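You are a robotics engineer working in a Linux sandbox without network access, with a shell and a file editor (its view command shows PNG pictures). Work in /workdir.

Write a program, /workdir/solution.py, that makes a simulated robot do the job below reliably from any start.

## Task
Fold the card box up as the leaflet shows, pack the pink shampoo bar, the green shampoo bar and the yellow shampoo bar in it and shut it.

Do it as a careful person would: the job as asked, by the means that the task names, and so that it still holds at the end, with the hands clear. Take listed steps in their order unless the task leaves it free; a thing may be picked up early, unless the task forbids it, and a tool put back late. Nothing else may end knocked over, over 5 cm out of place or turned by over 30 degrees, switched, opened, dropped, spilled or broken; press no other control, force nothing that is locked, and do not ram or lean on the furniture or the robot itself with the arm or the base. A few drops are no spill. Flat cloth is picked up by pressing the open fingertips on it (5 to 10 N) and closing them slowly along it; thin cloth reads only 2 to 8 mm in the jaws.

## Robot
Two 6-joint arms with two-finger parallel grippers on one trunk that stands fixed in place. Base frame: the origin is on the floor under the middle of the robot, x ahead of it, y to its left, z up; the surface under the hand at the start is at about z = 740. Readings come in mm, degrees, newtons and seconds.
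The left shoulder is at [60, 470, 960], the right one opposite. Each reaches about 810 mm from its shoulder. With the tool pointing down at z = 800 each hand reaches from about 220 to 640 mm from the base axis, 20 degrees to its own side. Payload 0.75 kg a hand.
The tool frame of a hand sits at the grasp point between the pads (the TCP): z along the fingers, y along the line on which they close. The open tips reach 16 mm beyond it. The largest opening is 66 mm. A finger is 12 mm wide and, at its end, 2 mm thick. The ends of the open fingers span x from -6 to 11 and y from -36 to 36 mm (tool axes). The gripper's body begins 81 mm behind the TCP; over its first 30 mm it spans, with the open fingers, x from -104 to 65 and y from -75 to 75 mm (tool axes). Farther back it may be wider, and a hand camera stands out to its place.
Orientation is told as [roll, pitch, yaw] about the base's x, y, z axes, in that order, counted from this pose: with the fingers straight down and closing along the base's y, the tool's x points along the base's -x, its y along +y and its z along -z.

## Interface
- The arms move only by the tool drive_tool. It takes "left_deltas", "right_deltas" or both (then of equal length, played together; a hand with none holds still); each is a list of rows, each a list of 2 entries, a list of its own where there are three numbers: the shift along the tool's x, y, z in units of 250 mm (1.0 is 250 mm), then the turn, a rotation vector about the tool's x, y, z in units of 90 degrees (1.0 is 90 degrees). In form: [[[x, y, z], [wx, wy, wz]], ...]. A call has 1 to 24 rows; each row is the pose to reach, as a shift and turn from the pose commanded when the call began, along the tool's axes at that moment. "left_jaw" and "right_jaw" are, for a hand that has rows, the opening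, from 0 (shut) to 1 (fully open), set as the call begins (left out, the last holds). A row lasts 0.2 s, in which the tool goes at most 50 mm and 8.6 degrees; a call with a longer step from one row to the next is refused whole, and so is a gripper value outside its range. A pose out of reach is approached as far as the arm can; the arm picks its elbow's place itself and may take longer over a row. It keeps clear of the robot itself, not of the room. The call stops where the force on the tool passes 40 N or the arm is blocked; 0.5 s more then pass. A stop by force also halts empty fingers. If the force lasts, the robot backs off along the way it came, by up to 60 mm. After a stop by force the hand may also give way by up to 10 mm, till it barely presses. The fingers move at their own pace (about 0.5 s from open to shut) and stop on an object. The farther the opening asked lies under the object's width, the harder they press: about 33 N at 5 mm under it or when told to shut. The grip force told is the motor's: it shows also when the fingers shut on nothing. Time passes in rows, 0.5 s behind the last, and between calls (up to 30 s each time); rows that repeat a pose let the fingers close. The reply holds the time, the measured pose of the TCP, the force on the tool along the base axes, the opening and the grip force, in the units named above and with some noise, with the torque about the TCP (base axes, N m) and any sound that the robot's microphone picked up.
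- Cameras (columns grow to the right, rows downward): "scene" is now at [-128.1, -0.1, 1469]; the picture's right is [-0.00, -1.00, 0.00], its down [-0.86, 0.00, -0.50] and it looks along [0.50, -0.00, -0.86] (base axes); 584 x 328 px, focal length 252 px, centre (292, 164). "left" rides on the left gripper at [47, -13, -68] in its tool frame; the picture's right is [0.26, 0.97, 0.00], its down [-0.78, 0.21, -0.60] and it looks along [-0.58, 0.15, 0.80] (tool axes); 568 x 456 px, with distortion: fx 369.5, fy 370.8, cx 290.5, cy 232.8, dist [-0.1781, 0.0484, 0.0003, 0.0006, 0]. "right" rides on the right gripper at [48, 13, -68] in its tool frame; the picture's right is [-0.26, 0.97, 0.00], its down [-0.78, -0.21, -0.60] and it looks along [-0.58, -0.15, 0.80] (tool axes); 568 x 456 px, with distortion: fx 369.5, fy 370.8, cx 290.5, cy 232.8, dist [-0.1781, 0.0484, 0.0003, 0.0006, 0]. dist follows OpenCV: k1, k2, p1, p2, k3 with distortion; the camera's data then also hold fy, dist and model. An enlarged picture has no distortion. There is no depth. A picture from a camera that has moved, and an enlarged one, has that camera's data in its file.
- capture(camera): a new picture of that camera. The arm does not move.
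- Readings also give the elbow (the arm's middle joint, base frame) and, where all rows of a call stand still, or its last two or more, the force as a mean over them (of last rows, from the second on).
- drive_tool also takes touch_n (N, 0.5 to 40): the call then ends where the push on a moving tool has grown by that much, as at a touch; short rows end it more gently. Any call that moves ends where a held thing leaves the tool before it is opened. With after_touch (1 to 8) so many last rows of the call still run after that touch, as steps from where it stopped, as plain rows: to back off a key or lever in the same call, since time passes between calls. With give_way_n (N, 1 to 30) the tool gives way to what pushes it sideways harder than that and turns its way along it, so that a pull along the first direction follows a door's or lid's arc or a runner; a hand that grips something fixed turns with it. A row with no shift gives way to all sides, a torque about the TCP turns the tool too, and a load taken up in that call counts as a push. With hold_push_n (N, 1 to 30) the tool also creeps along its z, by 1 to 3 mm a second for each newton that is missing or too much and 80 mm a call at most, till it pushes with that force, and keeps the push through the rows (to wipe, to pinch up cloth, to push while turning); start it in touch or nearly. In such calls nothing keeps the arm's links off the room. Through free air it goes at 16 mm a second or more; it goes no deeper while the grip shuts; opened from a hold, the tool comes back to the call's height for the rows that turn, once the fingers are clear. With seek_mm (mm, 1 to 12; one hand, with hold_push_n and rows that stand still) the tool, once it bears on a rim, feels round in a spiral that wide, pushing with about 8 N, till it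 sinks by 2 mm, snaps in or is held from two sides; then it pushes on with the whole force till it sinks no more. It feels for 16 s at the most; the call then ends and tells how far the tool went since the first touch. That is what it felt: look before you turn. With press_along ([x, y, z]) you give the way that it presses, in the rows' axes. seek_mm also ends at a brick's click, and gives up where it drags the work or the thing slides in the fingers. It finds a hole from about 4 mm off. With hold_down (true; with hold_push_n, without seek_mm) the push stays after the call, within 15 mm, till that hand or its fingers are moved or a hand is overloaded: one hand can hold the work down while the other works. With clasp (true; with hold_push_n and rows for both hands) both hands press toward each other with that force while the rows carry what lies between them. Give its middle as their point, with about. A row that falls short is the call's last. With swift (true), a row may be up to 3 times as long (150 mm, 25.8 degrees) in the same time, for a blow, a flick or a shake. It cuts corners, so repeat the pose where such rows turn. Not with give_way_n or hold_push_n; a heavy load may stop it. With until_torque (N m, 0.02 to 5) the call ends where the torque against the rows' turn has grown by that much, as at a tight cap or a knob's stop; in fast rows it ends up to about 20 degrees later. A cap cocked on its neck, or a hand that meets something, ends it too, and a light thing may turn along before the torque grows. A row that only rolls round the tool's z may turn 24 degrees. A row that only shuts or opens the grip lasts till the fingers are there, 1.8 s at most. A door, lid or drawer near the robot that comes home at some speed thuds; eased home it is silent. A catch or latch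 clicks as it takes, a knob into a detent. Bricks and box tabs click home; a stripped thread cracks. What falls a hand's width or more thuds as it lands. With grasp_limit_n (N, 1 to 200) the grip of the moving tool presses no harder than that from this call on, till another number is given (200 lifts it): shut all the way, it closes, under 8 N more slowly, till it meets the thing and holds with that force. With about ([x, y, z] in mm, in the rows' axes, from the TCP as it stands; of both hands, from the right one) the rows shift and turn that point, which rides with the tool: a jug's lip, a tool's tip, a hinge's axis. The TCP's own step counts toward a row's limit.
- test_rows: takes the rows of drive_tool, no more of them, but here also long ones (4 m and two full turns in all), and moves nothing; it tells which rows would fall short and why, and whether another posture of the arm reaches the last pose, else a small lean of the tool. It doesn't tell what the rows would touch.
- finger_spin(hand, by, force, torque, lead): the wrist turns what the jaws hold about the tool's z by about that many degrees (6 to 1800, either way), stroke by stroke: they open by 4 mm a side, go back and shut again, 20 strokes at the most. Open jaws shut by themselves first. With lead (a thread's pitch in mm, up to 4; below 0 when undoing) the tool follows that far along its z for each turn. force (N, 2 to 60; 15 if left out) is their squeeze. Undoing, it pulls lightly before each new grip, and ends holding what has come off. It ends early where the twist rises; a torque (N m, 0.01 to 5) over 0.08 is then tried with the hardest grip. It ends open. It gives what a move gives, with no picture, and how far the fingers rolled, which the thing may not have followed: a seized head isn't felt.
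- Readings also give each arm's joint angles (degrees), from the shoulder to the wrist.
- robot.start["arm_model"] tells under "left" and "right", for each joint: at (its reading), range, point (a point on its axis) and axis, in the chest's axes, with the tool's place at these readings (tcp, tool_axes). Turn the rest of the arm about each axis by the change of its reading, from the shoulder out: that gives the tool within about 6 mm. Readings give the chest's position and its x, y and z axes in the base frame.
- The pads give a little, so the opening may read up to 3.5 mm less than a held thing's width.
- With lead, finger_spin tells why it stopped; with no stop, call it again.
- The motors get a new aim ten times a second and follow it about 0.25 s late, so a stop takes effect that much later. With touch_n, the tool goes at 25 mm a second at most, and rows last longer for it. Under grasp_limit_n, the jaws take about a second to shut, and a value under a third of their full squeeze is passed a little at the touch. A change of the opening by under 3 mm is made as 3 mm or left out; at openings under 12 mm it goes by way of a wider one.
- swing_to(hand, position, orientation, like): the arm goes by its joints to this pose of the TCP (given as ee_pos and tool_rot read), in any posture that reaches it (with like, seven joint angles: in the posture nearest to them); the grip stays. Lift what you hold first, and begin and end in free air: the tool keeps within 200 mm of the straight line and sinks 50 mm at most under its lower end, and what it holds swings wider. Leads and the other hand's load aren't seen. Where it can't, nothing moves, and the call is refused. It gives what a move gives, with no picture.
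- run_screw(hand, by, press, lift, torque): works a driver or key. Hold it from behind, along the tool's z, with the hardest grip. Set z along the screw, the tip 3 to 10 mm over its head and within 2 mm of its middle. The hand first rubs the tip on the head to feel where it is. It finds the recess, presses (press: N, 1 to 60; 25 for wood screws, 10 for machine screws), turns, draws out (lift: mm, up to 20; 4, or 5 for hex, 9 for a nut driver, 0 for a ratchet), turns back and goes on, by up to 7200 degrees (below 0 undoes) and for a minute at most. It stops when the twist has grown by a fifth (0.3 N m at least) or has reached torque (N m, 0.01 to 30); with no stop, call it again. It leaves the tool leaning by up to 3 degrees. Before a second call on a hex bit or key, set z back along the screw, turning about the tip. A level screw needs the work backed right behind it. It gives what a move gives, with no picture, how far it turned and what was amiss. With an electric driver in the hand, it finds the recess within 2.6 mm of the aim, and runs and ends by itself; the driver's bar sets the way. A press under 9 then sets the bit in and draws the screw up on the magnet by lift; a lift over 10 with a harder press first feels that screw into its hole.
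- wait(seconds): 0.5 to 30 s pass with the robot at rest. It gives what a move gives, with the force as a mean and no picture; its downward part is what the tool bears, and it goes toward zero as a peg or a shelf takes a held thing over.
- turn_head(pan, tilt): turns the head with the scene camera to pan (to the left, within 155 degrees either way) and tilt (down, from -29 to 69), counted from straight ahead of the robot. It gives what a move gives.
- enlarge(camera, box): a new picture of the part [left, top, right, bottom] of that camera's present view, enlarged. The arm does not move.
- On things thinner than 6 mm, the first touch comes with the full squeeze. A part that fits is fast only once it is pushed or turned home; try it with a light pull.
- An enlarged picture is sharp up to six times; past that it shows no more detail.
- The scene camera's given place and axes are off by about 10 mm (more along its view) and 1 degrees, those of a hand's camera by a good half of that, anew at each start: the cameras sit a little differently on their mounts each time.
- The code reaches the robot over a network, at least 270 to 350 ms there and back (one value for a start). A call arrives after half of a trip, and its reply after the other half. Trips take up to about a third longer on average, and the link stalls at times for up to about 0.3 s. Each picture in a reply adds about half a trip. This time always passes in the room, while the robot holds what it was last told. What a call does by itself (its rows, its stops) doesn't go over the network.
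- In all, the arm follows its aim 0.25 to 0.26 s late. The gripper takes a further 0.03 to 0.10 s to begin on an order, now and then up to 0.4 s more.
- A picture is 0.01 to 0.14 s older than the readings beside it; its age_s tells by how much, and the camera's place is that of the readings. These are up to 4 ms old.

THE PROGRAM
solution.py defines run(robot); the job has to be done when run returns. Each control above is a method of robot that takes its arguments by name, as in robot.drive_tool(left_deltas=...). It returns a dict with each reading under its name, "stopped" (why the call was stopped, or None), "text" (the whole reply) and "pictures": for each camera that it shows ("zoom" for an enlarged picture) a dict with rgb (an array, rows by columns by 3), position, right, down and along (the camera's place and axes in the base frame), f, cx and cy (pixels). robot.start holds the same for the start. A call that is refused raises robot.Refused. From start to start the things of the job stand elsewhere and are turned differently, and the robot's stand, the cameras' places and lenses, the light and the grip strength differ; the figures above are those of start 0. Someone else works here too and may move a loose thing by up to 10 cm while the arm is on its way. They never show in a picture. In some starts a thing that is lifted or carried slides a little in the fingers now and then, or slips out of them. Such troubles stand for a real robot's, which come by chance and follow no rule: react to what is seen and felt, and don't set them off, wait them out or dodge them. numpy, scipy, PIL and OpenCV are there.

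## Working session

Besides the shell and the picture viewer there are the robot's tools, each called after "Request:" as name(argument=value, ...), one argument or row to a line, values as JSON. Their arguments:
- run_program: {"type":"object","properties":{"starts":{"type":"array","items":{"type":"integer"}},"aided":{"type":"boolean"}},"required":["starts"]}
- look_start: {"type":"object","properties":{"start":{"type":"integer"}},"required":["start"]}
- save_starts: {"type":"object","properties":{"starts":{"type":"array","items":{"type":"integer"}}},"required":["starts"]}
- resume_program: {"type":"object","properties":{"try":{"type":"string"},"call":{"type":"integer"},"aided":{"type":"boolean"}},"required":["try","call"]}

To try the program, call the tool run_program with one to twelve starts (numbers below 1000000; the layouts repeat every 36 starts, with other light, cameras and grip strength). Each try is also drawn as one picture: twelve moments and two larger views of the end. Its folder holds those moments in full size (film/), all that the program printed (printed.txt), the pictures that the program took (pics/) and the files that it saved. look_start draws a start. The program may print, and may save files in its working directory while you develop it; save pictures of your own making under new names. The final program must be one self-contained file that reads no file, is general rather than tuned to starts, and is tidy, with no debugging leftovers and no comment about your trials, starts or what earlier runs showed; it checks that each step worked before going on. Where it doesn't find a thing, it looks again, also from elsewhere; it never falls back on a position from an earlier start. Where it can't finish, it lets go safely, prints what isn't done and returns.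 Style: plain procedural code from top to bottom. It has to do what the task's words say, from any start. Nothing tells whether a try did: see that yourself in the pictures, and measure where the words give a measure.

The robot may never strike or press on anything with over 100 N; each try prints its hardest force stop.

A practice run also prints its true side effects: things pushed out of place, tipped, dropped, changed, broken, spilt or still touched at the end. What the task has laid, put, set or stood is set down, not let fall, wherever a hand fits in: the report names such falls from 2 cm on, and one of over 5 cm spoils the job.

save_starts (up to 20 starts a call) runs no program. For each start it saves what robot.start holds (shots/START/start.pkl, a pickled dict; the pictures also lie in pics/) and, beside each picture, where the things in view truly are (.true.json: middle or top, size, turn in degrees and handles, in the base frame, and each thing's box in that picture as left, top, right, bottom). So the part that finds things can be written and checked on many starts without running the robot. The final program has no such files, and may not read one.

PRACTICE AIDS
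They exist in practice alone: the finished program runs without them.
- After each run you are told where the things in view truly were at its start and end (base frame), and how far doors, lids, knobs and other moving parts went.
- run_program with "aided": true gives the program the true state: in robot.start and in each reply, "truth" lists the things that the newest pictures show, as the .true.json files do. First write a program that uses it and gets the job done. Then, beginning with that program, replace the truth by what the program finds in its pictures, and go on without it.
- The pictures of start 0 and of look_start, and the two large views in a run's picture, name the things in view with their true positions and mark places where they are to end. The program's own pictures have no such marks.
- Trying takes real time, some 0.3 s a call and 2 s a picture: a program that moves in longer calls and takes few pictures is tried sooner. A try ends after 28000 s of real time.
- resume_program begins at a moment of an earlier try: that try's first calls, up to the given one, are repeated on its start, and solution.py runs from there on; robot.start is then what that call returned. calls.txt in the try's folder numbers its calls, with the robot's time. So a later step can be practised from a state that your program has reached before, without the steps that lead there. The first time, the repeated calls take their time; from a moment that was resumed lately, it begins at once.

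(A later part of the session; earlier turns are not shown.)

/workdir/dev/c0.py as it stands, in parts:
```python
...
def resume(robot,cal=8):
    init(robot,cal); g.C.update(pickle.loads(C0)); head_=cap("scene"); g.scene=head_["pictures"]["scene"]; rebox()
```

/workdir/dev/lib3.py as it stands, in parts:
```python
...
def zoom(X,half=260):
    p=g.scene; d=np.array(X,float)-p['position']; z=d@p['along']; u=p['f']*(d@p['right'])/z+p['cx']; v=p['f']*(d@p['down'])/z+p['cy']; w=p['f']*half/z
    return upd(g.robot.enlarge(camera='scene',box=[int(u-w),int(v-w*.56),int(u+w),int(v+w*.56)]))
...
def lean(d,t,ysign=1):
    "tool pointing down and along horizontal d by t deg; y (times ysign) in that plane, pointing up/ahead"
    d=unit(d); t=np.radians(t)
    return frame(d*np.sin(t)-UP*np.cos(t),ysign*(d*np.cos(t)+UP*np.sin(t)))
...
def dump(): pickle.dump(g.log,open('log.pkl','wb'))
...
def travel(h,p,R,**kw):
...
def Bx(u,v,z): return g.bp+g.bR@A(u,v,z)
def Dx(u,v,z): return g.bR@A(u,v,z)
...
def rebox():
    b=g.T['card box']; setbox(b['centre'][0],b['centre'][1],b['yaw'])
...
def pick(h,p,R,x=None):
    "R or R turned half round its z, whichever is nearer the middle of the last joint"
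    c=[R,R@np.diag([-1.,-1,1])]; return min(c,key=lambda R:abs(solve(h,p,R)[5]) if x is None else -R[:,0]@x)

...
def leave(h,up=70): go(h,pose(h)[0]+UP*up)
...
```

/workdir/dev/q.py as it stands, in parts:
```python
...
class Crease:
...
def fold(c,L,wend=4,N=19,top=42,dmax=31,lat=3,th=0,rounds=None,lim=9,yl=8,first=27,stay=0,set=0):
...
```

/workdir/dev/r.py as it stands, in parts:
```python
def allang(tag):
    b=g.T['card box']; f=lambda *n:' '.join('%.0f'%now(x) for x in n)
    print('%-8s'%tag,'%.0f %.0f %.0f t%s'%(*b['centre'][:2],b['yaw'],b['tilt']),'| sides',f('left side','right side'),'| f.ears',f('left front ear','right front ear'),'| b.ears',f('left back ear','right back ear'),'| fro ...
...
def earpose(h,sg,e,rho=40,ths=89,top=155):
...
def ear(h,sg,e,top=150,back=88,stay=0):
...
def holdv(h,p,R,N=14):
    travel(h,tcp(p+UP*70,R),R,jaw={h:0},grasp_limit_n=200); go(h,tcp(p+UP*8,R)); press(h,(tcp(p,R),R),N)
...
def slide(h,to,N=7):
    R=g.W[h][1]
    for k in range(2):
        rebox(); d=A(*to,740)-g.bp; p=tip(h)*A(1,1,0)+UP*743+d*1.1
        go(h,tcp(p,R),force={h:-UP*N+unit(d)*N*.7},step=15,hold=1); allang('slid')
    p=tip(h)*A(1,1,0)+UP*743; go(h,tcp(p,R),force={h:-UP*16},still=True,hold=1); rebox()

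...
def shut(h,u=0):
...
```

```bash
cd /workdir; for f in e22 e25 e26 e27 e28 e29 c0; do echo "--- $f"; cat dev/$f.py; done; cat res.py; cat dev/vis.py; cat dev/flat.py
```

```text
--- e22
def run(robot):
    init(robot,8); setbox(400.3,9.2,171.6)
    try:
        sync('left'); sync('right')
        travel('left',[330,400,1000],R0)
        head(-15,55)
        drag('right',(0,20),(385,-215))
        watch('left',Bx(0,0,10),Dx(0,-1,.5),450)
        h='right'
        rebox(); fold(Crease(h,(-96.5,0),(-1,0),['left side','left front ear']),45,wend=7,stay=4); allang('far')
        rebox(); fold(Crease(h,(96.5,0),(1,0),['right side','right front ear']),45,wend=4,stay=1); allang('near')
        cap('left'); allang('near')
    finally: dump()
--- e25
def run(robot):
    resume(robot); h='right'
    try:
        rebox(); travel('right',*earpose('right',-1,1)(0,95))
        holdv('left',Bx(-10,-155,3),lean(Dx(0,1,0),32,-1)); allang('held')
        for sg,e,st in ((-1,1,0),(-1,-1,8),(1,1,3),(1,-1,8)): rebox(); ear('right',sg,e,152,stay=st); allang('ear')
        leave('left',80)
        travel('left',[330,250,950],R0)
        rebox(); fold(Crease(h,(0,-120),(0,-1),['inner wall','wall top','front wall']),45,wend=16,yl=8,first=30); allang('hook')
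        rebox(); R=lean(Dx(0,-1,0),30); R=pick(h,Bx(0,25,20),R)
        holdv(h,Bx(-15,40,3),R,8); slide(h,(350,-95)); allang('held')
        c,f=lift('left',ps=now('wall top')); roll(c,f); allang('rolled')
        travel('left',[330,200,950],R0); leave(h,90); allang('free'); zoom(Bx(0,0,0),180)
    finally: dump()
--- e26
def run(robot):
    resume(robot); h='right'
    try:
        rebox(); fold(Crease(h,(0,-120),(0,-1),['inner wall','wall top','front wall']),45,rounds=1,first=30,set=3); allang('R1')
        rebox(); R=lean(Dx(0,-1,0),38); R=pick(h,Bx(0,-90,20),R)
        holdv(h,Bx(-15,-94,3),R,15); rebox(); hook('left'); allang('hook')
        leave(h,50); R=lean(Dx(0,-1,0),30); R=pick(h,Bx(0,25,20),R)
        holdv(h,Bx(-15,40,3),R,8); slide(h,(350,-95)); allang('held')
        c,f=lift('left',ps=now('wall top')); roll(c,f); allang('rolled')
        travel('left',[330,200,950],R0); leave(h,90); allang('free'); zoom(Bx(0,0,0),180)
    finally: dump()
--- e27
def run(robot):
    resume(robot); h='right'
    try:
        c,f=lift('left',ps=67); roll(c,f); allang('rolled')
        travel('left',[330,200,950],R0); leave(h,90); allang('free'); zoom(Bx(0,0,0),180)
    finally: dump()
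--- e28
def run(robot):
    resume(robot); h='right'
    try:
        rebox(); R=lean(Dx(0,-1,0),20); R=pick(h,Bx(0,25,20),R)
        holdv(h,Bx(0,20,3),R,8); slide(h,(388,-100)); leave(h,80); allang('moved')
        rebox(); fold(Crease(h,(-92.3,196),(-1,0),['left lid wing','lid']),35.7,wend=4,stay=1,set=2); allang('far')
        rebox(); fold(Crease(h,(92.3,196),(1,0),['right lid wing','lid']),35.7,wend=4,stay=1,set=2); allang('near')
        rebox(); fold(Crease(h,(0,249.6),(0,1),['lid flap','lid']),36.7,wend=12,stay=1,set=2); allang('flap')
        leave(h,90); zoom(Bx(0,100,0),250); allang('free')
    finally: dump()
--- e29
def run(robot):
    resume(robot); h='right'
    try:
        rebox(); fold(Crease(h,(92.3,196),(1,0),['right lid wing','left lid wing']),35.7,wend=4,set=2,top=36); allang('near')
        rebox(); R=lean(Dx(0,1,0),20,-1); holdv('left',Bx(0,-15,3),R,14); rebox()
        shut(h); zoom(Bx(0,0,30),180); allang('free')
    finally: dump()
--- c0
C0=b'\x80\x04\x95\xe0\x01\x00\x00\x00\x00\x00\x00}\x94(\x8c\x04left\x94\x8c\x16numpy._core.multiarray\x94\x8c\x0c_reconstruct\x94\x93\x94\x8c\x05numpy\x94\x8c\x07ndarray\x94\x93\x94K\x00\x85\x94C\x01b\x94\x87\x94R\x94(K\x01K\x03\x85\x94h\x05\x8c\x05dtype\x94\x93\x94\x8c\x02f8\x94\x89\x88\x87\x94R\x94(K\x03\x8c\x01<\x94NNNJ\xff\xff\xff\xffJ\xff\xff\xff\xffK\x00t\x94b\x89C\x18\xd6\xf6\xaa\x85\xa7\xd8t@\x9c7\x9f\x1c\x96\x9ai@\x10\x99\x87x\x88\xfa\x8d@\x94t\x94bh\x04h\x07K\x00\x85\x94h\t\x87\x94R\x94(K\x01K\x03K\x03\x86\x94h\x11\x89CH\xbcY\xfa\xeb\xa1\xf2\xef\xbfG\x16\xc8\x1eqf\xa7?a\x95\xff3V\x87\xa1?\xba\x88\xbb\nu\x92\xa7?\xbc\xb9d\x9a\xf9\xf6\xef?\x17\x86\x19\xe48\x9b\x82?\xf9T\xfb\x1c\xf8K\xa1\xbfj\xba9\x04\xd3\xcd\x85?\x9bm\xc9\x05\xdc\xfa\xef\xbf\x94t\x94b\x86\x94\x8c\x05right\x94h\x04h\x07K\x00\x85\x94h\t\x87\x94R\x94(K\x01K\x03\x85\x94h\x0e\x8c\x02f8\x94\x89\x88\x87\x94R\x94(K\x03h\x12NNNJ\xff\xff\xff\xffJ\xff\xff\xff\xffK\x00t\x94b\x89C\x18\xed1\xe9E=dv@\xae\xc8\x19`\xdb\xa0v\xc0\xaa\x9ahv\xc7\x14\x8d@\x94t\x94bh\x04h\x07K\x00\x85\x94h\t\x87\x94R\x94(K\x01K\x03K\x03\x86\x94h$\x89CHD\x9f\xe5&r\xe8\xef\xbf\xb9\x98\xaf\x05\x7fk\xa7?\x83\xd3\xbb\x92\xa6\xee\xae?B>\x04\x04b#\xa6?\x14\xd7\x16w\x10\xf1\xef?\x8d2\xe9\xfa\xd2\x8f\xa5\xbf\xb0\xef^\x81\xb3\xdc\xaf\xbf\xa7\t\xa5\xa2\x8f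)\xa4\xbfW\xa2\xfeh\xc1\xe9\xef\xbf\x94t\x94b\x86\x94u.'
def resume(robot,cal=8):
    init(robot,cal); g.C.update(pickle.loads(C0)); head_=cap("scene"); g.scene=head_["pictures"]["scene"]; rebox()
import sys,pickle,os,re
# res.py run call : writes dev/c0.py with the commanded poses after that call
run,call=sys.argv[1],int(sys.argv[2])
T={int(l.split()[0]):float(l.split()[1]) for l in open(f'runs/{run}/calls.txt') if l.split() and l.split()[0].isdigit()}
L=[a for a in pickle.load(open(f'runs/{run}/log.pkl','rb')) if a['r']['t']<=T[call]+.06]
a=L[-1]; print(T[call],a['r']['t'])
open('dev/c0.py','w').write('C0=%r\ndef resume(robot,cal=8):\n    init(robot,cal); g.C.update(pickle.loads(C0)); head_=cap("scene"); g.scene=head_["pictures"]["scene"]; rebox()\n'%pickle.dumps(a['C']))
import json,numpy as np,cv2
from PIL import Image
def load(f):
    p=json.load(open(f.replace('.png','.json'))); p={k:(np.array(v) if isinstance(v,list) else v) for k,v in p.items()}
    p['rgb']=np.array(Image.open(f).convert('RGB')); return p
def proj(p,X):
    d=np.asarray(X,float)-p['position']; z=d@p['along']; x=d@p['right']/z; y=d@p['down']/z
    if 'dist' in p:
        k1,k2,p1,p2,k3=p['dist']; r2=x*x+y*y; s=1+k1*r2+k2*r2*r2+k3*r2**3
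        x,y=x*s+2*p1*x*y+p2*(r2+2*x*x),y*s+p1*(r2+2*y*y)+2*p2*x*y
    return np.stack([p['f']*x+p['cx'],p.get('fy',p['f'])*y+p['cy']],-1)
def rect(p,c,yaw,z=743,s=2,ur=(-170,170),vr=(-200,320)):
    v,u=np.meshgrid(np.arange(vr[0],vr[1],1/s),np.arange(ur[0],ur[1],1/s))
    a=np.radians(yaw); X=np.stack([c[0]+u*np.cos(a)-v*np.sin(a),c[1]+u*np.sin(a)+v*np.cos(a),0*u+z],-1)
    q=proj(p,X).astype(np.float32)
    return cv2.remap(p['rgb'],q[...,0],q[...,1],cv2.INTER_CUBIC)
import numpy as np, cv2
from scipy.ndimage import map_coordinates
from scipy.spatial.transform import Rotation as Rot
HALF=[(0,-164.8),(35.5,-164.8),(37,-168.2),(69,-168.2),(70.5,-164.8),(91.3,-164.8),(92,-126),(129.3,-126),(139.8,-106.5),(139.8,-68.5),(141.5,-68.5),(141.5,68.5),(139.8,68.5),(139.8,100),(129.3,120),(97,120),(95,124),(108,133),(120,147),(128,164.6),(128,228.5),(93,242),(92,249.6),(86.5,250),(75.4,286.3),(0,286.3)]
OUT=np.array(HALF+[(-u,v) for u,v in HALF[-2:0:-1]],float)
CREASE=[((96.5,-65),(96.5,65)),((-96.5,-65),(-96.5,65)),((-92,71.5),(92,71.5)),((-90,116.6),(90,116.6)),((-84,249.6),(84,249.6)),((92.3,128),(92.3,238)),((-92.3,128),(-92.3,238)),((-28,-71.5),(28,-71.5)),
  ((103,-68.2),(137,-68.2)),((-103,-68.2),(-137,-68.2)),((103,68.2),(137,68.2)),((-103,68.2),(-137,68.2))]
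SLOT=[((38,-64),(68,-64)),((-38,-64),(-68,-64))]
def samples(step=6):
    S=[]
    segs=[(OUT[i],OUT[(i+1)%len(OUT)],0) for i in range(len(OUT))]+[(np.array(a,float),np.array(b,float),1) for a,b in CREASE]+[(np.array(a,float),np.array(b,float),2) for a,b in SLOT]
    for i,(a,b,k) in enumerate(segs):
        l=np.linalg.norm(b-a)
        if l<12: continue
        t=(b-a)/l; n=max(1,int((l-4)/step))
        for j in range(n): S.append(np.r_[a+t*(2+(l-4)*(j+.5)/n),t,k,i])
    return np.array(S)
SM=samples()
def lens(p,d):
    x=d[...,0]/d[...,2]; y=d[...,1]/d[...,2]
    bad=d[...,2]<5
    if 'dist' in p:
        k1,k2,p1,p2,k3=p['dist']; r2=x*x+y*y; s=1+k1*r2+k2*r2*r2+k3*r2**3; bad=bad|(r2>2.2)
        x,y=x*s+2*p1*x*y+p2*(r2+2*x*x),y*s+p1*(r2+2*y*y)+2*p2*x*y
    q=np.stack([p['f']*x+p['cx'],p.get('fy',p['f'])*y+p['cy']],-1); q[bad]=-1e4
    return q
def campose(p):
    u,_,v=np.linalg.svd(np.column_stack([p['right'],p['down'],p['along']])); return np.array(p['position'],float),u@v
def project(p,cam,X): return lens(p,(X-cam[0])@cam[1])
def features(p):
    im=p['rgb'].astype(np.float32); L=np.log(cv2.GaussianBlur(im,(0,0),0.8)+4)
    lum=L.mean(2); K=L[...,0]-L[...,2]
    ref=np.percentile(lum,80); kref=np.median(K[lum>ref-.3])
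    dark=((lum<ref-0.75)&(cv2.GaussianBlur(K,(0,0),2)<kref*0.62))|(lum<ref-1.45)
    dark=cv2.morphologyEx(dark.astype(np.uint8),cv2.MORPH_OPEN,np.ones((7,7),np.uint8))
    dark=cv2.dilate(dark,np.ones((7,7),np.uint8))
    return lum,K,dark.astype(np.float32)
def coarse(p,F,cam,yaws,reach,s=0.5):
    "cam in the prior box frame; returns score, shift, yaw of the blank in that frame"
    lum,K,dark=F; n=int((320+reach)*s); ax=np.arange(-n,n+1)/s
    u,v=np.meshgrid(ax,ax); q=project(p,cam,np.stack([u,v+60,0*u+3],-1)).astype(np.float32)
    px=np.linalg.norm(q[n,n]-q[n,n+1])
    rm=lambda im,b:cv2.remap(im,q[...,0],q[...,1],cv2.INTER_LINEAR,borderValue=b)
    E=cv2.GaussianBlur(rm(cv2.GaussianBlur(K-0.25*lum,(0,0),1.2),0),(0,0),1.0)
    ok=cv2.erode((rm(dark,1)<.01).astype(np.uint8),np.ones((7,7),np.uint8))
    gx=cv2.Sobel(E,cv2.CV_32F,1,0)/8; gy=cv2.Sobel(E,cv2.CV_32F,0,1)/8; m=np.hypot(gx,gy)+0.015
    gx=cv2.GaussianBlur(gx/m*ok,(0,0),1.0); gy=cv2.GaussianBlur(gy/m*ok,(0,0),1.0)
    S=SM[SM[:,4]==0]; r=int(reach*s); best=(-1,)
    for a in yaws:
        c,si=np.cos(np.radians(a)),np.sin(np.radians(a)); M=np.array([[c,-si],[si,c]])
        P=np.round((S[:,:2]-[0,60])@M.T*s).astype(int)+n; N=np.c_[-S[:,3],S[:,2]]@M.T
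        acc=np.zeros((2*r+1,2*r+1),np.float32)
        for (x,y),(nx,ny) in zip(P,N): acc+=nx*gx[y-r:y+r+1,x-r:x+r+1]+ny*gy[y-r:y+r+1,x-r:x+r+1]
        j,i=np.unravel_index(acc.argmax(),acc.shape)
        if acc[j,i]>best[0]: best=(acc[j,i],np.array([(i-r)/s,(j-r)/s+60])-M@[0,60],a)
    return best
def measure(p,F,cam,rng):
    lum,K,dark=F
    X=np.c_[SM[:,:2],np.full(len(SM),3.)]; T=np.c_[SM[:,2:4],np.zeros(len(SM))]; N=np.c_[SM[:,3],-SM[:,2],np.zeros(len(SM))]; kind=SM[:,4]
    X[(kind==0)&(((cam[0]-X)*N).sum(1)>0),2]=0
    X[kind==2,2]=1.5
    q=project(p,cam,X); t=project(p,cam,X+T)-q; tl=np.linalg.norm(t,axis=1)+1e-9; t/=tl[:,None]; n=np.c_[t[:,1],-t[:,0]]
    sc=((project(p,cam,X+N)-q)*n).sum(1); n*=np.sign(sc)[:,None]; sc=np.abs(sc)
    h,w=lum.shape; ok=(q[:,0]>4)&(q[:,0]<w-5)&(q[:,1]>4)&(q[:,1]<h-5)&(sc>0.35)
    idx=np.flatnonzero(ok); o=np.arange(-rng-8,rng+9); al=np.linspace(-2.5,2.5,5)
    g=q[idx,None,None]+o[None,:,None,None]*n[idx,None,None]+al[None,None,:,None]*(t[idx]*tl[idx,None])[:,None,None]
    pr=lambda im:map_coordinates(im,[g[...,1],g[...,0]],order=1,mode='nearest').mean(2)
    pl,pk,pd=pr(lum),pr(K),pr(dark); out=[]
    for a,i in enumerate(idx):
        if kind[i]==0:
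            e=pk[a]-0.3*pl[a]; r=np.convolve(e,[-.5,-1,0,1,.5],'same')/1.5; thr=0.035
        else:
            e=pl[a] if kind[i]==1 else pk[a]; sg=np.clip(sc[i]*1.6,1,3.5); x=np.arange(-8,9)/sg; k=(x*x-1)*np.exp(-x*x/2); k-=k.mean()
            r=np.convolve(e,k/np.abs(k).sum()*2,'same'); thr=0.02
        r=r[8:-8]*(np.convolve(pd[a],np.ones(5),'same')[8:-8]<.01); j=r.argmax()
        if r[j]<thr or j==0 or j==len(r)-1 or r[j-1]==0 or r[j+1]==0: continue
        d=j-rng+0.5*(r[j-1]-r[j+1])/(r[j-1]-2*r[j]+r[j+1]-1e-9)
        out.append(np.r_[X[i],n[i],q[i]@n[i]+d,i,sc[i]])
    return np.array(out).reshape(-1,8)
def moved(cam,x): return cam[0]+x[:3],Rot.from_rotvec(x[3:]/200).as_matrix()@cam[1]
def refine(p,F,cam,rngs=(10,6,4,3)):
    c0=cam; x=np.zeros(6)
    for rng in rngs:
        M=measure(p,F,moved(c0,x),rng)
        if len(M)<12: return None
        res=lambda x:(project(p,moved(c0,x),M[:,:3])*M[:,3:5]).sum(1)-M[:,5]
        for it in range(4):
            r=res(x); J=np.array([(res(x+d*.1)-r)/.1 for d in np.eye(6)]).T; w=1/(1+(r/(rng/5))**2)
            Hs=J.T@(J*w[:,None])+np.eye(6)*0.02; x=x-np.linalg.solve(Hs,J.T@(w*r)+x*0.02)
    return moved(c0,x),M,res(x),np.linalg.inv(Hs)
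def locate(p,cam,yaws=np.arange(-8,8.1,1),reach=30):
    F=features(p); sc,sh,a=coarse(p,F,cam,yaws,reach)
    M=Rot.from_euler('z',a,degrees=True).as_matrix()
    return refine(p,F,(M.T@(cam[0]-np.r_[sh,0]),M.T@cam[1])),sc
def draw(p,cam,M=None,r=None):
    im=p['rgb'].copy()
    for q in project(p,cam,np.c_[SM[:,:2],np.full(len(SM),3.)]):
        if abs(q).max()<2000: im[np.clip(int(round(q[1])),0,im.shape[0]-1),np.clip(int(round(q[0])),0,im.shape[1]-1)]=(0,0,255)
    if M is not None:
        for q,e in zip(project(p,cam,M[:,:3])-M[:,3:5]*r[:,None],r): cv2.circle(im,(int(round(q[0])),int(round(q[1]))),1,(0,255,0) if abs(e)<1 else (255,0,0),-1)
    return im
```

View /workdir/start0/pics/000_scene.png

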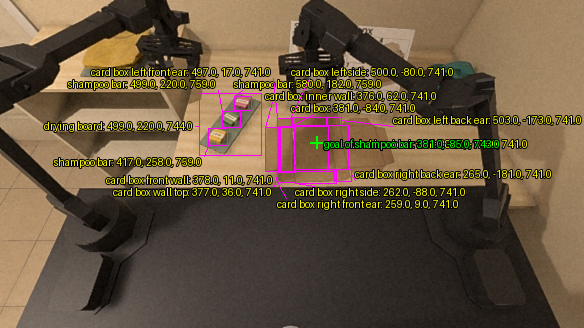

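```bash
cd /workdir; cat > dev/e29.py <<'E'
def run(robot):
    resume(robot); h='right'
    try:
        rebox(); R=lean(Dx(0,-1,0),20); R=pick(h,Bx(0,25,20),R)
        holdv(h,Bx(0,40,3),R,8); slide(h,(400,-105)); leave(h,80); allang('moved')
        rebox(); fold(Crease(h,(92.3,196),(1,0),['right lid wing','left lid wing']),35.7,wend=4,set=2,top=36); allang('near')
        rebox(); R=lean(Dx(0,1,0),20,-1); holdv('left',Bx(0,-15,3),R,14); rebox()
        shut(h); zoom(Bx(0,0,30),180); allang('free')
    finally: dump()
E
cat dev/lib3.py dev/q.py dev/r.py dev/c0.py dev/e29.py > solution.py; grep -n "def hook" -A16 dev/r_065.py
```

```text
(no output)
```

Request:
resume_program(
  try="066_start8",
  call=297,
  aided=true,
)

```text
start 8: the program crashed; ended at 815 s after 45 calls; force stops 0; side effects: none; picture: runs/068_start8/film.png
truly, at the start (base frame, mm): card box middle [400.0, 9.0, 741.0], turned 172.0 degrees; shampoo bar middle [300.0, 353.0, 759.0], turned -102.0 degrees; card box inside top [400.0, 7.0, 743.0], turned 172.0 degrees; shampoo bar middle [386.0, 325.0, 759.0], turned -116.0 degrees; shampoo bar middle [471.0, 297.0, 759.0], turned -105.0 degrees; card box right side middle [282.0, 26.0, 741.0], turned to 0.0 degrees (shut 90.0, open 0.0); card box right back ear middle [269.0, -66.0, 741.0], turned to 0.0 degrees (shut 90.0, open 0.0); card box right front ear middle [297.0, 122.0, 741.0], turned to -0.0 degrees (shut 90.0, open 0.0); drying board middle [386.0, 325.0, 744.0], turned -108.0 degrees; card box back wall middle [387.0, -84.0, 741.0], turned to -0.0 degrees (shut 90.0, open 0.0); card box front wall middle [414.0, 102.0, 741.0], turned to -0.0 degrees (shut 90.0, open 0.0); card box right lid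 wing middle [265.0, -159.0, 741.0], turned to 0.0 degrees (shut 90.0, open 0.0); card box wall top middle [418.0, 128.0, 741.0], turned to -0.0 degrees (shut 90.0, open 0.0); card box inner wall middle [422.0, 153.0, 741.0], turned to 0.0 degrees (shut 90.0, open 0.0); card box lid middle [374.0, -172.0, 741.0], turned to 0.0 degrees (shut 90.0, open 0.0); card box left side middle [518.0, -8.0, 741.0], turned to 0.0 degrees (shut 90.0, open 0.0)
truly, at the end (base frame, mm): card box middle [397.0, -111.0, 742.0], turned 171.0 degrees; shampoo bar middle [300.0, 353.0, 759.0], turned -102.0 degrees; card box inside top [397.0, -113.0, 743.0], turned 171.0 degrees; shampoo bar middle [386.0, 325.0, 759.0], turned -116.0 degrees; shampoo bar middle [471.0, 297.0, 759.0], turned -105.0 degrees; card box right lid wing middle [280.0, -282.0, 758.0], turned to 97.3 degrees (shut 90.0, open 0.0); card box lid middle [369.0, -293.0, 742.0], turned to 0.1 degrees (shut 90.0, open 0.0); card box lid flap middle [360.0, -355.0, 760.0], turned to 98.9 degrees (shut 90.0, open 0.0); card box right back ear middle [316.0, -170.0, 765.0], turned to 85.9 degrees (shut 90.0, open 0.0); card box back wall middle [383.0, -205.0, 742.0], turned to -0.1 degrees (shut 90.0, open 0.0); card box left lid wing middle [460.0, -309.0, 758.0], turned to 87.8 degrees (shut 90.0, open 0.0); card box right side middle [301.0, -97.0, 764.0], turned to 88.7 degrees (shut 90.0, open 0.0); card box left back ear middle [457.0, -195.0, 765.0], turned to 78.3 degrees (shut 90.0, open 0.0); drying board middle [386.0, 325.0, 744.0], turned -108.0 degrees; card box right front ear middle [340.0, -33.0, 765.0], turned to 89.6 degrees (shut 90.0, open 0.0); card box left side middle [493.0, -126.0, 764.0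], turned to 88.7 degrees (shut 90.0, open 0.0)
truly, parts that move: card box right side turns from 90 (shut) to 0 (open) degrees: 0 at the start, 0 to 88.7 on the way, 88.7 at the end; card box right back ear turns from 90 (shut) to 0 (open) degrees: 0 at the start, 0 to 86 on the way, 85.9 at the end; card box right front ear turns from 90 (shut) to 0 (open) degrees: -0 at the start, -0 to 89.6 on the way, 89.6 at the end; card box back wall turns from 90 (shut) to 0 (open) degrees: -0 at the start, -0.1 to 0.2 on the way, -0.1 at the end; card box front wall turns from 90 (shut) to 0 (open) degrees: -0 at the start, -0 to 89.4 on the way, 89.4 at the end; card box right lid wing turns from 90 (shut) to 0 (open) degrees: 0 at the start, 0 to 168 on the way, 97.3 at the end; card box wall top turns from 90 (shut) to 0 (open) degrees: -0 at the start, -0 to 81.1 on the way, 81.1 at the end; card box inner wall turns from 90 (shut) to 0 (open) degrees: 0 at the start, 0 to 98 on the way, 97.9 at the end
87.8]
outer  w65.4 f0 [-19.6   2.9  45.7  -0.5  -2.9] F5 398 -111 171  [0.7, 87.8]
both   w65.1 f0 [-19.6   2.   45.5   1.3  -0.7] F30 398 -110 171  [0.7, 87.8]
both   w65.1 f0 [-19.4   2.1  45.7  -0.4  -2.2] F30 398 -110 171  [0.7, 87.8]
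close0 w58.3 f6 [-19.4   1.9  38.8  -0.2  -2.1] F26 398 -110 171  [1.3, 87.8]
top    w52.2 f9 [-22.9   3.1  22.8  28.3  28.8] F29 398 -110 171  [51.0, 87.8]
   d 22.6 th 0 exp 50 w1 51.4
open   w64.3 f0 [-23.7   3.4  32.7  34.5  28.9] F14 399 -110 171  [24.9, 87.8]
land   w66.0 f0 [-32.5   2.2  33.5   4.5   2.1] F15 399 -110 171  [24.3, 87.8]
close1 w64.2 f10 [-32.1   2.2  32.    4.5   2.1] F17 399 -110 171  [25.3, 87.8]
top    w31.3 f0 [-32.7   3.9  -7.7  22.7  37. ] F22 399 -110 171  [114.9, 87.8]
   d 32.4 th 25 exp 103 w1 40.5
open   w64.3 f0 [-32.9   3.8  17.9  43.1  37.7] F12 399 -110 171  [62.9, 87.8]
land   w55.0 f0 [-34.7   2.2  20.3   4.2   2.1] F18 398 -111 171  [62.8, 87.8]
close2 w36.4 f6 [-31.8   2.5   4.5   3.4   1.5] F11 396 -111 171  [85.1, 87.8]
top    w19.6 f0 [-18.8   4.   -3.1  15.8  36.8] F24 396 -111 171  [145.8, 87.8]
   d 18.1 th 57 exp 126 w1 28.0
w13    w9.2 f0 [-18.    3.8 -10.7   9.4  37.3] F22 396 -111 171  [165.7, 87.8]
w7     w7.0 f16 [-17.4   4.1 -11.8   8.4  37.5] F23 396 -111 171  [167.8, 87.8]
w4     w6.8 f29 [-17.4   4.  -12.    8.2  37.8] F26 396 -111 171  [168.0, 87.8]
open   w64.0 f0 [-17.6   3.9  32.8  43.3  38. ] F14 397 -111 171  [97.3, 87.8]
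free   w66.0 f0 [-14.5  69.7  51.5  71.1   1.2] F-3 397 -111 171  [97.3, 87.8]
near     397 -111 171 t0 | sides 89 89 | f.ears nan nan | b.ears 78 86 | front nan 81 nan | lid -0 0 99 88 97
Traceback (most recent call last):
  File "solution.py", line 397, in run
    rebox(); R=lean(Dx(0,1,0),20,-1); holdv('left',Bx(0,-15,3),R,14); rebox()
                                      ~~~~~^^^^^^^^^^^^^^^^^^^^^^^^^
  File "solution.py", line 324, in holdv
    travel(h,tcp(p+UP*70,R),R,jaw={h:0},grasp_limit_n=200); go(h,tcp(p+UP*8,R)); press(h,(tcp(p,R),R),N)
    ~~~~~~^^^^^^^^^^^^^^^^^^^^^^^^^^^^^^^^^^^^^^^^^^^^^^^^
  File "solution.py", line 162, in travel
    q1=solve(h,p+DP[h],R); assert margin(q1)>0,('travel',h,p,q1)
                                  ^^^^^^^^^^^^
AssertionError: ('travel', 'left', array([400.2, -90.8, 828. ]), None)
```

```bash
cd /workdir; grep -l "def hook" -r . --include=*.py | head; ls runs/059_start8 runs/068_start8; tail -3 runs/068_start8/calls.txt; grep -n "hook\|scoop" runs/059_start8/printed.txt | head; head -40 runs/059_start8/printed.txt
```

```text
./runs/059_start8/solution.py
./runs/062_start8/solution.py
./runs/060_start8/solution.py
./runs/061_start8/solution.py
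runs/059_start8:
calls.txt
film
film.png
log.pkl
pics
printed.txt
solution.py

runs/068_start8:
calls.txt
film
film.png
log.pkl
pics
printed.txt
solution.py
340 811.3 s drive_tool
341 812.4 s drive_tool
342 814.8 s drive_tool
15:hook     395 -198 171 t0 | sides 87 87 | f.ears 87 88 | b.ears 79 87 | front 0 68 2 | lid -0 -0 nan nan nan
inner  w65.4 f0 [-15.7   4.   49.7   6.4   2.1] F21 397 -196 170  [0.1, 0.5, -0.1]
outer  w65.4 f0 [-14.9   6.1  50.4   1.4  -4.1] F24 397 -196 170  [0.1, 0.5, -0.0]
both   w65.7 f0 [-15.5   4.1  50.2   2.1  -1.8] F16 397 -196 170  [0.1, 0.5, -0.1]
close0 w61.9 f6 [-15.5   4.2  46.4   2.2  -1.8] F18 397 -196 170  [0.1, 0.8, -0.1]
top    w57.9 f7 [-18.4   3.8  31.7  32.7  29.9] F19 397 -196 170  [14.6, 28.1, -0.1]
   d 16.8 th 0 exp 44 w1 56.3
open   w65.2 f0 [-19.6   4.   36.9  36.5  29.9] F8 396 -197 170  [-1.4, 10.7, -0.0]
free   w66.0 f0 [-10.2  71.3  55.8  71.7   0.4] F1 395 -198 171  [-1.4, 10.7, -0.0]
R1       395 -198 171 t0 | sides 87 87 | f.ears 87 88 | b.ears 79 87 | front -0 11 -1 | lid 0 nan nan nan nan
down   w25.9 f0 [ 41.9  22.   61.1   4.7 -42. ] F4 395 -198 171  [-0.1, 10.7, -1.3, 86.6, 88.2, 87.3]
in     w26.2 f1 [ 22.2  20.5  41.7   3.  -42. ] F4 395 -198 171  [-0.1, 11.3, -0.3, 86.6, 88.2, 87.3]
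up     w25.9 f0 [-42.   48.5 -22.8  31.1 -42. ] F7 395 -198 171  [0.0, 119.3, 9.9, 86.6, 88.2, 87.3]
stay   w26.2 f0 [-42.4  48.5 -22.9  30.9 -42. ] F6 395 -198 171  [-0.0, 120.5, 8.6, 86.6, 88.2, 87.3]
free   w25.9 f0 [ 41.7  85.7  60.9  68.3 -42.1] F-3 395 -198 171  [0.0, 68.2, 1.5, 86.6, 88.2, 87.3]
hook     395 -198 171 t0 | sides 87 87 | f.ears 87 88 | b.ears 79 87 | front 0 68 2 | lid -0 -0 nan nan nan
slid     350 -88 175 t0 | sides 87 87 | f.ears 87 88 | b.ears 79 86 | front 0 66 1 | lid 0 -0 nan nan nan
slid     349 -91 175 t0 | sides 87 87 | f.ears 87 88 | b.ears 79 86 | front 0 66 1 | lid 0 -0 nan nan nan
held     349 -91 175 t0 | sides 87 87 | f.ears 87 88 | b.ears 79 86 | front 0 66 1 | lid 0 -0 nan nan nan
down   w66.0 f0 [  2.8  48.9  55.    8.5 -37.8] F4 349 -91 175  [0.2, 66.4, 1.1, 86.6, 88.2, 86.8]
touch  w66.0 f0 [ -4.3  50.6  47.6   9.8 -38.2] F3 349 -91 175  [-0.0, 79.3, 1.1, 86.6, 88.2, 86.8]
45     w66.0 f0 [-29.8  86.7  21.9  45.7 -38.4] F-4 349 -91 175  [7.3, 110.4, 5.2, 86.6, 88.2, 86.8]
back   w66.0 f0 [  3.7  46.5  55.7   5.9 -38. ] F3 349 -91 175  [-0.0, 68.2, 1.5, 86.5, 88.2, 86.8]
in     w66.0 f0 [ -5.7  42.6  46.9   2.7 -37.2] F5 349 -91 175  [-0.1, 69.1, 1.4, 86.5, 88.2, 86.8]
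90     w66.0 f0 [-52.1  80.3  -0.7  39.  -38.7] F4 350 -92 175  [90.7, 66.5, 1.4, 93.8, 93.2, 86.8]
ps60   w47.2 f1 [-34.7  69.9  -1.9  36.  -46. ] F0 351 -94 175  [90.6, 66.5, 1.4, 94.2, 93.7, 86.6]
ps80   w44.4 f1 [-38.5  56.7  -0.6  33.7 -31.3] F4 351 -94 175  [89.0, 75.6, 1.9, 92.3, 91.8, 87.5]
ps95   w41.5 f0 [-39.1  44.   -0.3  29.3 -20.7] F4 351 -94 175  [88.2, 93.7, 4.4, 91.6, 91.0, 89.5]
ps110  w38.4 f0 [-38.   36.2  -0.4  28.5 -11.7] F8 351 -94 175  [88.0, 97.9, 13.4, 90.9, 90.5, 90.2]
ps125  w34.5 f0 [-35.3  30.4  -0.8  28.7  -2.8] F7 351 -94 175  [88.3, 98.2, 24.9, 90.8, 90.4, 90.3]
STOP stopped in row 3 (left hand): the held thing left the tool; the commanded pose is now the measured one
Traceback (most recent call last):
  File "solution.py", line 370, in run
    c,f=lift('left',ps=now('wall top')); roll(c,f); allang('rolled')
                                         ~~~~^^^^^
  File "solution.py", line 346, in roll
    p,w=P(ps,zo,fx,fz); path({h:[p]},jaw={h:w},hold=1,astep=4); c.rep('ps%d'%ps)
```

```bash
cd /workdir; sed -n '/^def hook/,/^def [a-z]*(/p' runs/062_start8/solution.py | head -n -1 | tee /tmp/hook.py; cat /tmp/hook.py >> dev/r.py
cat > dev/e30.py <<'E'
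def run(robot):
    resume(robot); h='right'
    try:
        rebox(); R=lean(Dx(0,1,0),30,-1); holdv('left',Bx(0,-5,3),R,14); rebox()
        shut(h); zoom(Bx(0,0,30),180); allang('free')
    finally: dump()
E
python3 res.py 068_start8 342; cat dev/lib3.py dev/q.py dev/r.py dev/c0.py dev/e30.py > solution.py
```

```text
def hook(h,u=25,top=128):
    c=Crease(h,(u,-118),(0,-1),FN,x=Dx(1,0,0)); t=-42; w=26
    def arc(th,r=36): s,k=sc(th); return c.outer(r*k+1.5*s,1.5+r*s-1.5*k,t,w)+((UP*k-c.n*s)*6,)
    travel(h,*c.outer(60,70,t,w),jaw={h:w},grasp_limit_n=200); go(h,*c.outer(60,4,t,w)); c.rep('down')
    go(h,*c.outer(36,4,t,w)); c.rep('in')
    path({h:[arc(x) for x in np.linspace(12,top,13)]},hold=1); c.rep('up')
    upd(g.robot.wait(seconds=3)); c.rep('stay')
    path({h:[c.outer(-10,45,t,w),c.outer(20,55,t,w),c.outer(60,70,t,w)]}); c.rep('free')
C0=b'\x80\x04\x95\xbe\x01\x00\x00\x00\x00\x00\x00}\x94(\x8c\x04left\x94\x8c\x16numpy._core.multiarray\x94\x8c\x0c_reconstruct\x94\x93\x94\x8c\x05numpy\x94\x8c\x07ndarray\x94\x93\x94K\x00\x85\x94C\x01b\x94\x87\x94R\x94(K\x01K\x03\x85\x94h\x05\x8c\x05dtype\x94\x93\x94\x8c\x02f8\x94\x89\x88\x87\x94R\x94(K\x03\x8c\x01<\x94NNNJ\xff\xff\xff\xffJ\xff\xff\xff\xffK\x00t\x94b\x89C\x18\x1f\xd1\xa5\xb6\xcf\xffx@\x98\xb8\xe0h\xc2A2\xc0\xf8\x93u\xc3\x98|\x8a@\x94t\x94bh\x04h\x07K\x00\x85\x94h\t\x87\x94R\x94(K\x01K\x03K\x03\x86\x94h\x11\x89CH\x90\x1b\xda\x8b\xb9R\xef\xbf\xd0\x83\x19F5P\xc7?\xcb9\x1d\x1d\xc5\xda\xb7\xbf|\xc9$g\xf7<\xc9?\xc0\xf4l \x9b\xfc\xe6?HL\xb0/vY\xe5\xbf\x11Zy\xa2\xd4\xf1\xab\xbfq2}l^|\xe5\xbf\r\xdf\xd1!T\xa6\xe7\xbf\x94t\x94b\x86\x94\x8c\x05right\x94h\x04h\x07K\x00\x85\x94h\t\x87\x94R\x94(K\x01K\x03\x85\x94h\x11\x89C\x18\r1\xd0\xcd\x1f\x82u@\x95\x0cyXx\x08a\xc0\xb0\x80!\x0f\x12%\x87@\x94t\x94bh\x04h\x07K\x00\x85\x94h\t\x87\x94R\x94(K\x01K\x03K\x03\x86\x94h\x11\x89CHD\x13\x01\xcb\x9d\xfa\xef\xbf\xaf\xc5\xe0\x88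,\x13\x83?)\xec\xe6\x81\x99\xef\xa1?\xe1\x1e\xa0\xb9:\xc7\x98?\xb0\xa6\x18\x1b\xe6\x82\xec?7\xc5>\x84\x7f\x04\xdd?\xfa\xad\x0f\xa4\x05\xa3\x9b\xbf\xffz\x8b \x81\r\xdd?W\x80\x80\xcb\xf2\x7f\xec\xbf\x94t\x94b\x86\x94u.'
814.8 814.8
```

```bash
cd /workdir; sed -i '/^C0=/d' dev/r.py; cat dev/lib3.py dev/q.py dev/r.py dev/c0.py dev/e30.py > solution.py
```

```text
(no output)
```

Request:
resume_program(
  try="068_start8",
  call=342,
  aided=true,
)

```text
start 8: the program ran to its end; ended at 878 s after 28 calls; force stops 0; side effects: none; picture: runs/069_start8/film.png
truly, at the start (base frame, mm): card box middle [400.0, 9.0, 741.0], turned 172.0 degrees; shampoo bar middle [300.0, 353.0, 759.0], turned -102.0 degrees; card box inside top [400.0, 7.0, 743.0], turned 172.0 degrees; shampoo bar middle [386.0, 325.0, 759.0], turned -116.0 degrees; shampoo bar middle [471.0, 297.0, 759.0], turned -105.0 degrees; card box right side middle [282.0, 26.0, 741.0], turned to 0.0 degrees (shut 90.0, open 0.0); card box right back ear middle [269.0, -66.0, 741.0], turned to 0.0 degrees (shut 90.0, open 0.0); card box right front ear middle [297.0, 122.0, 741.0], turned to -0.0 degrees (shut 90.0, open 0.0); drying board middle [386.0, 325.0, 744.0], turned -108.0 degrees; card box back wall middle [387.0, -84.0, 741.0], turned to -0.0 degrees (shut 90.0, open 0.0); card box front wall middle [414.0, 102.0, 741.0], turned to -0.0 degrees (shut 90.0, open 0.0); card box right lid wing middle [265.0, -159.0, 741.0], turned to 0.0 degrees (shut 90.0, open 0.0); card box wall top middle [418.0, 128.0, 741.0], turned to -0.0 degrees (shut 90.0, open 0.0); card box inner wall middle [422.0, 153.0, 741.0], turned to 0.0 degrees (shut 90.0, open 0.0); card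 box lid middle [374.0, -172.0, 741.0], turned to 0.0 degrees (shut 90.0, open 0.0); card box left side middle [518.0, -8.0, 741.0], turned to 0.0 degrees (shut 90.0, open 0.0)
truly, at the end (base frame, mm): card box middle [397.0, -110.0, 741.0], turned 172.0 degrees; shampoo bar middle [300.0, 353.0, 759.0], turned -102.0 degrees; card box inside top [396.0, -111.0, 743.0], turned 172.0 degrees; shampoo bar middle [386.0, 325.0, 759.0], turned -116.0 degrees; shampoo bar middle [471.0, 297.0, 759.0], turned -105.0 degrees; card box wall top middle [407.0, -42.0, 787.0], turned to 81.1 degrees (shut 90.0, open 0.0); card box inner wall middle [406.0, -45.0, 765.0], turned to 97.9 degrees (shut 90.0, open 0.0); card box front wall middle [407.0, -38.0, 764.0], turned to 89.4 degrees (shut 90.0, open 0.0); card box left side middle [493.0, -124.0, 764.0], turned to 88.6 degrees (shut 90.0, open 0.0); card box right side middle [301.0, -95.0, 764.0], turned to 88.7 degrees (shut 90.0, open 0.0); card box left back ear middle [457.0, -192.0, 765.0], turned to 79.2 degrees (shut 90.0, open 0.0); card box right back ear middle [316.0, -168.0, 764.0], turned to 85.8 degrees (shut 90.0, open 0.0); card box back wall middle [383.0, -203.0, 743.0], turned to 4.7 degrees (shut 90.0, open 0.0); drying board middle [386.0, 325.0, 744.0], turned -108.0 degrees; card box left lid wing middle [464.0, -287.0, 797.0], turned to 87.8 degrees (shut 90.0, open 0.0); card box lid middle [372.0, -281.0, 781.0], turned to 27.5 degrees (shut 90.0, open 0.0)
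truly, parts that move: card box right side turns from 90 (shut) to 0 (open) degrees: 0 at the start, 0 to 88.7 on the way, 88.7 at the end; card box right back ear turns from 90 (shut) to 0 (open) degrees: 0 at the start, 0 to 85.8 on the way, 85.8 at the end; card box right front ear turns from 90 (shut) to 0 (open) degrees: -0 at the start, -0 to -0 on the way, -0 at the end; card box back wall turns from 90 (shut) to 0 (open) degrees: -0 at the start, -0.1 to 22.7 on the way, 4.7 at the end; card box front wall turns from 90 (shut) to 0 (open) degrees: -0 at the start, -0 to 89.4 on the way, 89.4 at the end; card box right lid wing turns from 90 (shut) to 0 (open) degrees: 0 at the start, 0 to 168 on the way, 97.2 at the end; card box wall top turns from 90 (shut) to 0 (open) degrees: -0 at the start, -0 to 81.1 on the way, 81.1 at the end; card box inner wall turns from 90 (shut) to 0 (open) degrees: 0 at the start, 0 to 98 on the way, 97.9 at the end
pinch  w1.8 f33 [178.1  19.1 179.9  19.2   2.5] F5 397 -112 171  [0.0, -0.1, 93.0, 87.8, 97.3]
lifted w1.8 f33 [119.7 134.7 121.2 135.6  31.5] F-2 397 -112 171  [22.7, 26.8, 72.0, 87.8, 97.3]
open   w65.5 f0 [129.8  73.4 193.2  90.1  14.7] F-4 397 -112 171  [4.9, 8.6, 81.0, 87.8, 97.3]
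in     w65.5 f0 [105.8  54.8 154.6  11.1 -41.9] F4 397 -112 171  [4.9, 8.6, 81.0, 87.8, 97.3]
up     w65.5 f0 [-86.2 190.2 -37.4 146.5 -41.9] F1 398 -112 171  [4.2, 27.6, 86.5, 87.8, 97.2]
ps40   w65.5 f0 [-117.8  171.1  -69.1  127.4  -41.9] F2 397 -110 172  [4.7, 27.5, 86.5, 87.8, 97.2]
ps55   w65.5 f0 [-136.5  149.7  -87.8  106.   -41.9] F2 397 -110 172  [4.7, 27.5, nan, 87.8, 97.2]
ps65   w65.5 f0 [-145.5  132.5  -96.7   88.8  -41.8] F2 397 -110 172  [4.7, 27.5, nan, 87.8, 97.2]
ps75   w65.5 f0 [-151.3  113.9 -102.2   70.6  -41.4] F3 397 -110 172  [4.7, 27.5, nan, 87.8, 97.2]
ps82   w65.5 f0 [-154.   100.5 -105.    57.   -41.6] F4 397 -110 172  [4.7, 27.5, nan, 87.8, 97.2]
ps90   w65.5 f0 [-155.7   87.  -106.8   43.5  -41.7] F4 397 -110 172  [4.7, 27.5, nan, 87.8, 97.2]
press  w65.5 f0 [-154.7   79.1 -105.5   35.9  -41.3] F2 397 -110 172  [4.7, 27.5, nan, 87.8, 97.2]
ease   w65.5 f0 [-156.7   93.7 -107.9   50.   -41.8] F-5 397 -110 172  [4.7, 27.5, nan, 87.8, 97.2]
free   w65.5 f0 [-157.   194.3 -108.4  150.4  -42.1] F-5 397 -110 172  [4.7, 27.5, nan, 87.8, nan]
later  w65.5 f0 [-157.9  198.1 -109.5  153.9  -42.4] F-4 397 -110 172  [4.7, 27.5, nan, 87.8, nan]
free     397 -110 172 t0 | sides 89 89 | f.ears nan nan | b.ears 79 86 | front 89 81 98 | lid 5 28 nan 88 nan
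```

```bash
cd /workdir; cat > dev/e30.py <<'E'
def run(robot):
    resume(robot); h='right'
    try:
        travel('right',*earpose('right',-1,1)(80,95))
        rebox(); R=lean(Dx(0,1,0),36,-1); holdv('left',Bx(0,-15,3),R,14); rebox()
        ear('right',-1,1,152,stay=3); allang('ear'); rebox()
        shut(h); zoom(Bx(0,0,30),180); allang('free')
    finally: dump()
E
cat dev/lib3.py dev/q.py dev/r.py dev/c0.py dev/e30.py > solution.py
```

```text
(no output)
```

Request:
resume_program(
  try="068_start8",
  call=342,
  aided=true,
)

```text
start 8: the program ran to its end; ended at 900 s after 37 calls; force stops 0; side effects: none; picture: runs/070_start8/film.png
truly, at the start (base frame, mm): card box middle [400.0, 9.0, 741.0], turned 172.0 degrees; shampoo bar middle [300.0, 353.0, 759.0], turned -102.0 degrees; card box inside top [400.0, 7.0, 743.0], turned 172.0 degrees; shampoo bar middle [386.0, 325.0, 759.0], turned -116.0 degrees; shampoo bar middle [471.0, 297.0, 759.0], turned -105.0 degrees; card box right side middle [282.0, 26.0, 741.0], turned to 0.0 degrees (shut 90.0, open 0.0); card box right back ear middle [269.0, -66.0, 741.0], turned to 0.0 degrees (shut 90.0, open 0.0); card box right front ear middle [297.0, 122.0, 741.0], turned to -0.0 degrees (shut 90.0, open 0.0); drying board middle [386.0, 325.0, 744.0], turned -108.0 degrees; card box back wall middle [387.0, -84.0, 741.0], turned to -0.0 degrees (shut 90.0, open 0.0); card box front wall middle [414.0, 102.0, 741.0], turned to -0.0 degrees (shut 90.0, open 0.0); card box right lid wing middle [265.0, -159.0, 741.0], turned to 0.0 degrees (shut 90.0, open 0.0); card box wall top middle [418.0, 128.0, 741.0], turned to -0.0 degrees (shut 90.0, open 0.0); card box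 inner wall middle [422.0, 153.0, 741.0], turned to 0.0 degrees (shut 90.0, open 0.0); card box lid middle [374.0, -172.0, 741.0], turned to 0.0 degrees (shut 90.0, open 0.0); card box left side middle [518.0, -8.0, 741.0], turned to 0.0 degrees (shut 90.0, open 0.0)
truly, at the end (base frame, mm): card box middle [399.0, -91.0, 741.0], turned 162.0 degrees; shampoo bar middle [300.0, 353.0, 759.0], turned -102.0 degrees; card box inside top [398.0, -92.0, 743.0], turned 162.0 degrees; shampoo bar middle [386.0, 325.0, 759.0], turned -116.0 degrees; shampoo bar middle [471.0, 297.0, 759.0], turned -105.0 degrees; card box wall top middle [420.0, -25.0, 787.0], turned to 88.0 degrees (shut 90.0, open 0.0); card box inner wall middle [419.0, -29.0, 765.0], turned to 91.1 degrees (shut 90.0, open 0.0); card box front wall middle [421.0, -22.0, 764.0], turned to 89.3 degrees (shut 90.0, open 0.0); card box left side middle [491.0, -120.0, 764.0], turned to 89.0 degrees (shut 90.0, open 0.0); card box right side middle [307.0, -61.0, 764.0], turned to 89.1 degrees (shut 90.0, open 0.0); card box left back ear middle [445.0, -182.0, 764.0], turned to 79.2 degrees (shut 90.0, open 0.0); card box right back ear middle [309.0, -135.0, 764.0], turned to 85.8 degrees (shut 90.0, open 0.0); card box back wall middle [370.0, -180.0, 743.0], turned to 3.5 degrees (shut 90.0, open 0.0); drying board middle [386.0, 325.0, 744.0], turned -108.0 degrees; card box left lid wing middle [436.0, -278.0, 795.0], turned to 87.8 degrees (shut 90.0, open 0.0); card box lid middle [345.0, -256.0, 779.0], turned to 27.7 degrees (shut 90.0, open 0.0)
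truly, parts that move: card box right side turns from 90 (shut) to 0 (open) degrees: 0 at the start, 0 to 89.1 on the way, 89.1 at the end; card box right back ear turns from 90 (shut) to 0 (open) degrees: 0 at the start, 0 to 85.9 on the way, 85.8 at the end; card box right front ear turns from 90 (shut) to 0 (open) degrees: -0 at the start, -0 to 89.6 on the way, 89.6 at the end; card box back wall turns from 90 (shut) to 0 (open) degrees: -0 at the start, -1 to 20.1 on the way, 3.5 at the end; card box front wall turns from 90 (shut) to 0 (open) degrees: -0 at the start, -0 to 89.3 on the way, 89.3 at the end; card box right lid wing turns from 90 (shut) to 0 (open) degrees: 0 at the start, 0 to 97.3 on the way, 97.2 at the end; card box wall top turns from 90 (shut) to 0 (open) degrees: -0 at the start, -0 to 88 on the way, 88 at the end; card box inner wall turns from 90 (shut) to 0 (open) degrees: 0 at the start, 0 to 97.9 on the way, 91.1 at the end
   top w4.0 f33 129.2 88.7 [406.0, -92.0, 747.0] 164.0 [ -9.8  -0.9 -16.1]
   stay w4.0 f33 129.7 88.7 [407.0, -92.0, 747.0] 164.0 [ -8.4  -0.1 -16.3]
   free w19.9 f0 77.6 89.1 [401.0, -93.0, 741.0] 162.0 [ 4.5 -1.4 -3.3]
ear      401 -93 162 t0 | sides 89 89 | f.ears nan 90 | b.ears 78 86 | front nan 88 91 | lid -0 0 99 88 nan
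pinch  w1.8 f34 [177.6  20.7 179.4  20.8   2.4] F7 401 -93 162  [0.0, -0.0, 92.6, 87.8, nan]
lifted w1.8 f33 [118.7 135.5 120.2 136.4  31.3] F-3 401 -93 162  [20.1, 29.3, 71.2, 87.8, nan]
open   w66.0 f0 [129.9  74.7 193.7  91.6  14.9] F-4 401 -93 162  [3.2, 9.6, 80.2, 87.8, nan]
in     w66.0 f0 [106.1  55.  155.5  11.3 -41.5] F4 401 -93 162  [3.3, 9.6, 80.3, 87.8, 97.2]
up     w66.0 f0 [-86.6 189.9 -37.2 146.2 -41.6] F2 401 -93 162  [2.9, 27.9, nan, 87.8, 97.2]
ps40   w66.0 f0 [-117.8  170.7  -68.5  126.8  -41.7] F2 399 -91 162  [3.5, 27.7, nan, 87.8, 97.2]
ps55   w66.0 f0 [-136.6  148.2  -87.3  104.3  -41.7] F3 399 -91 162  [3.5, 27.7, nan, 87.8, 97.2]
ps65   w66.0 f0 [-146.4  132.6  -97.1   88.8  -41.6] F4 399 -91 162  [3.5, 27.7, nan, 87.8, nan]
ps75   w66.0 f0 [-151.2  114.1 -101.5   70.6  -41.3] F4 399 -91 162  [3.5, 27.7, nan, 87.8, nan]
ps82   w66.0 f0 [-155.4  100.2 -106.    56.5  -41.5] F4 399 -91 162  [3.5, 27.7, nan, 87.8, nan]
ps90   w66.0 f0 [-157.1   88.  -107.9   44.   -41.8] F3 399 -91 162  [3.5, 27.7, nan, 87.8, nan]
press  w66.0 f0 [-154.4   76.3 -104.4   33.3  -40.7] F4 399 -91 162  [3.5, 27.7, nan, 87.8, nan]
ease   w66.0 f0 [-157.1   93.3 -107.8   49.4  -41.7] F-5 399 -91 162  [3.5, 27.7, nan, 87.8, nan]
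free   w66.0 f0 [-159.4  193.9 -110.1  150.   -41.7] F-5 399 -91 162  [3.5, 27.7, nan, nan, nan]
later  w66.0 f0 [-160.5  197.8 -111.3  153.8  -41.9] F-3 399 -91 162  [3.5, nan, nan, 87.8, nan]
free     399 -91 162 t0 | sides 89 89 | f.ears nan 90 | b.ears 79 86 | front 89 88 91 | lid 4 nan nan 88 nan
```

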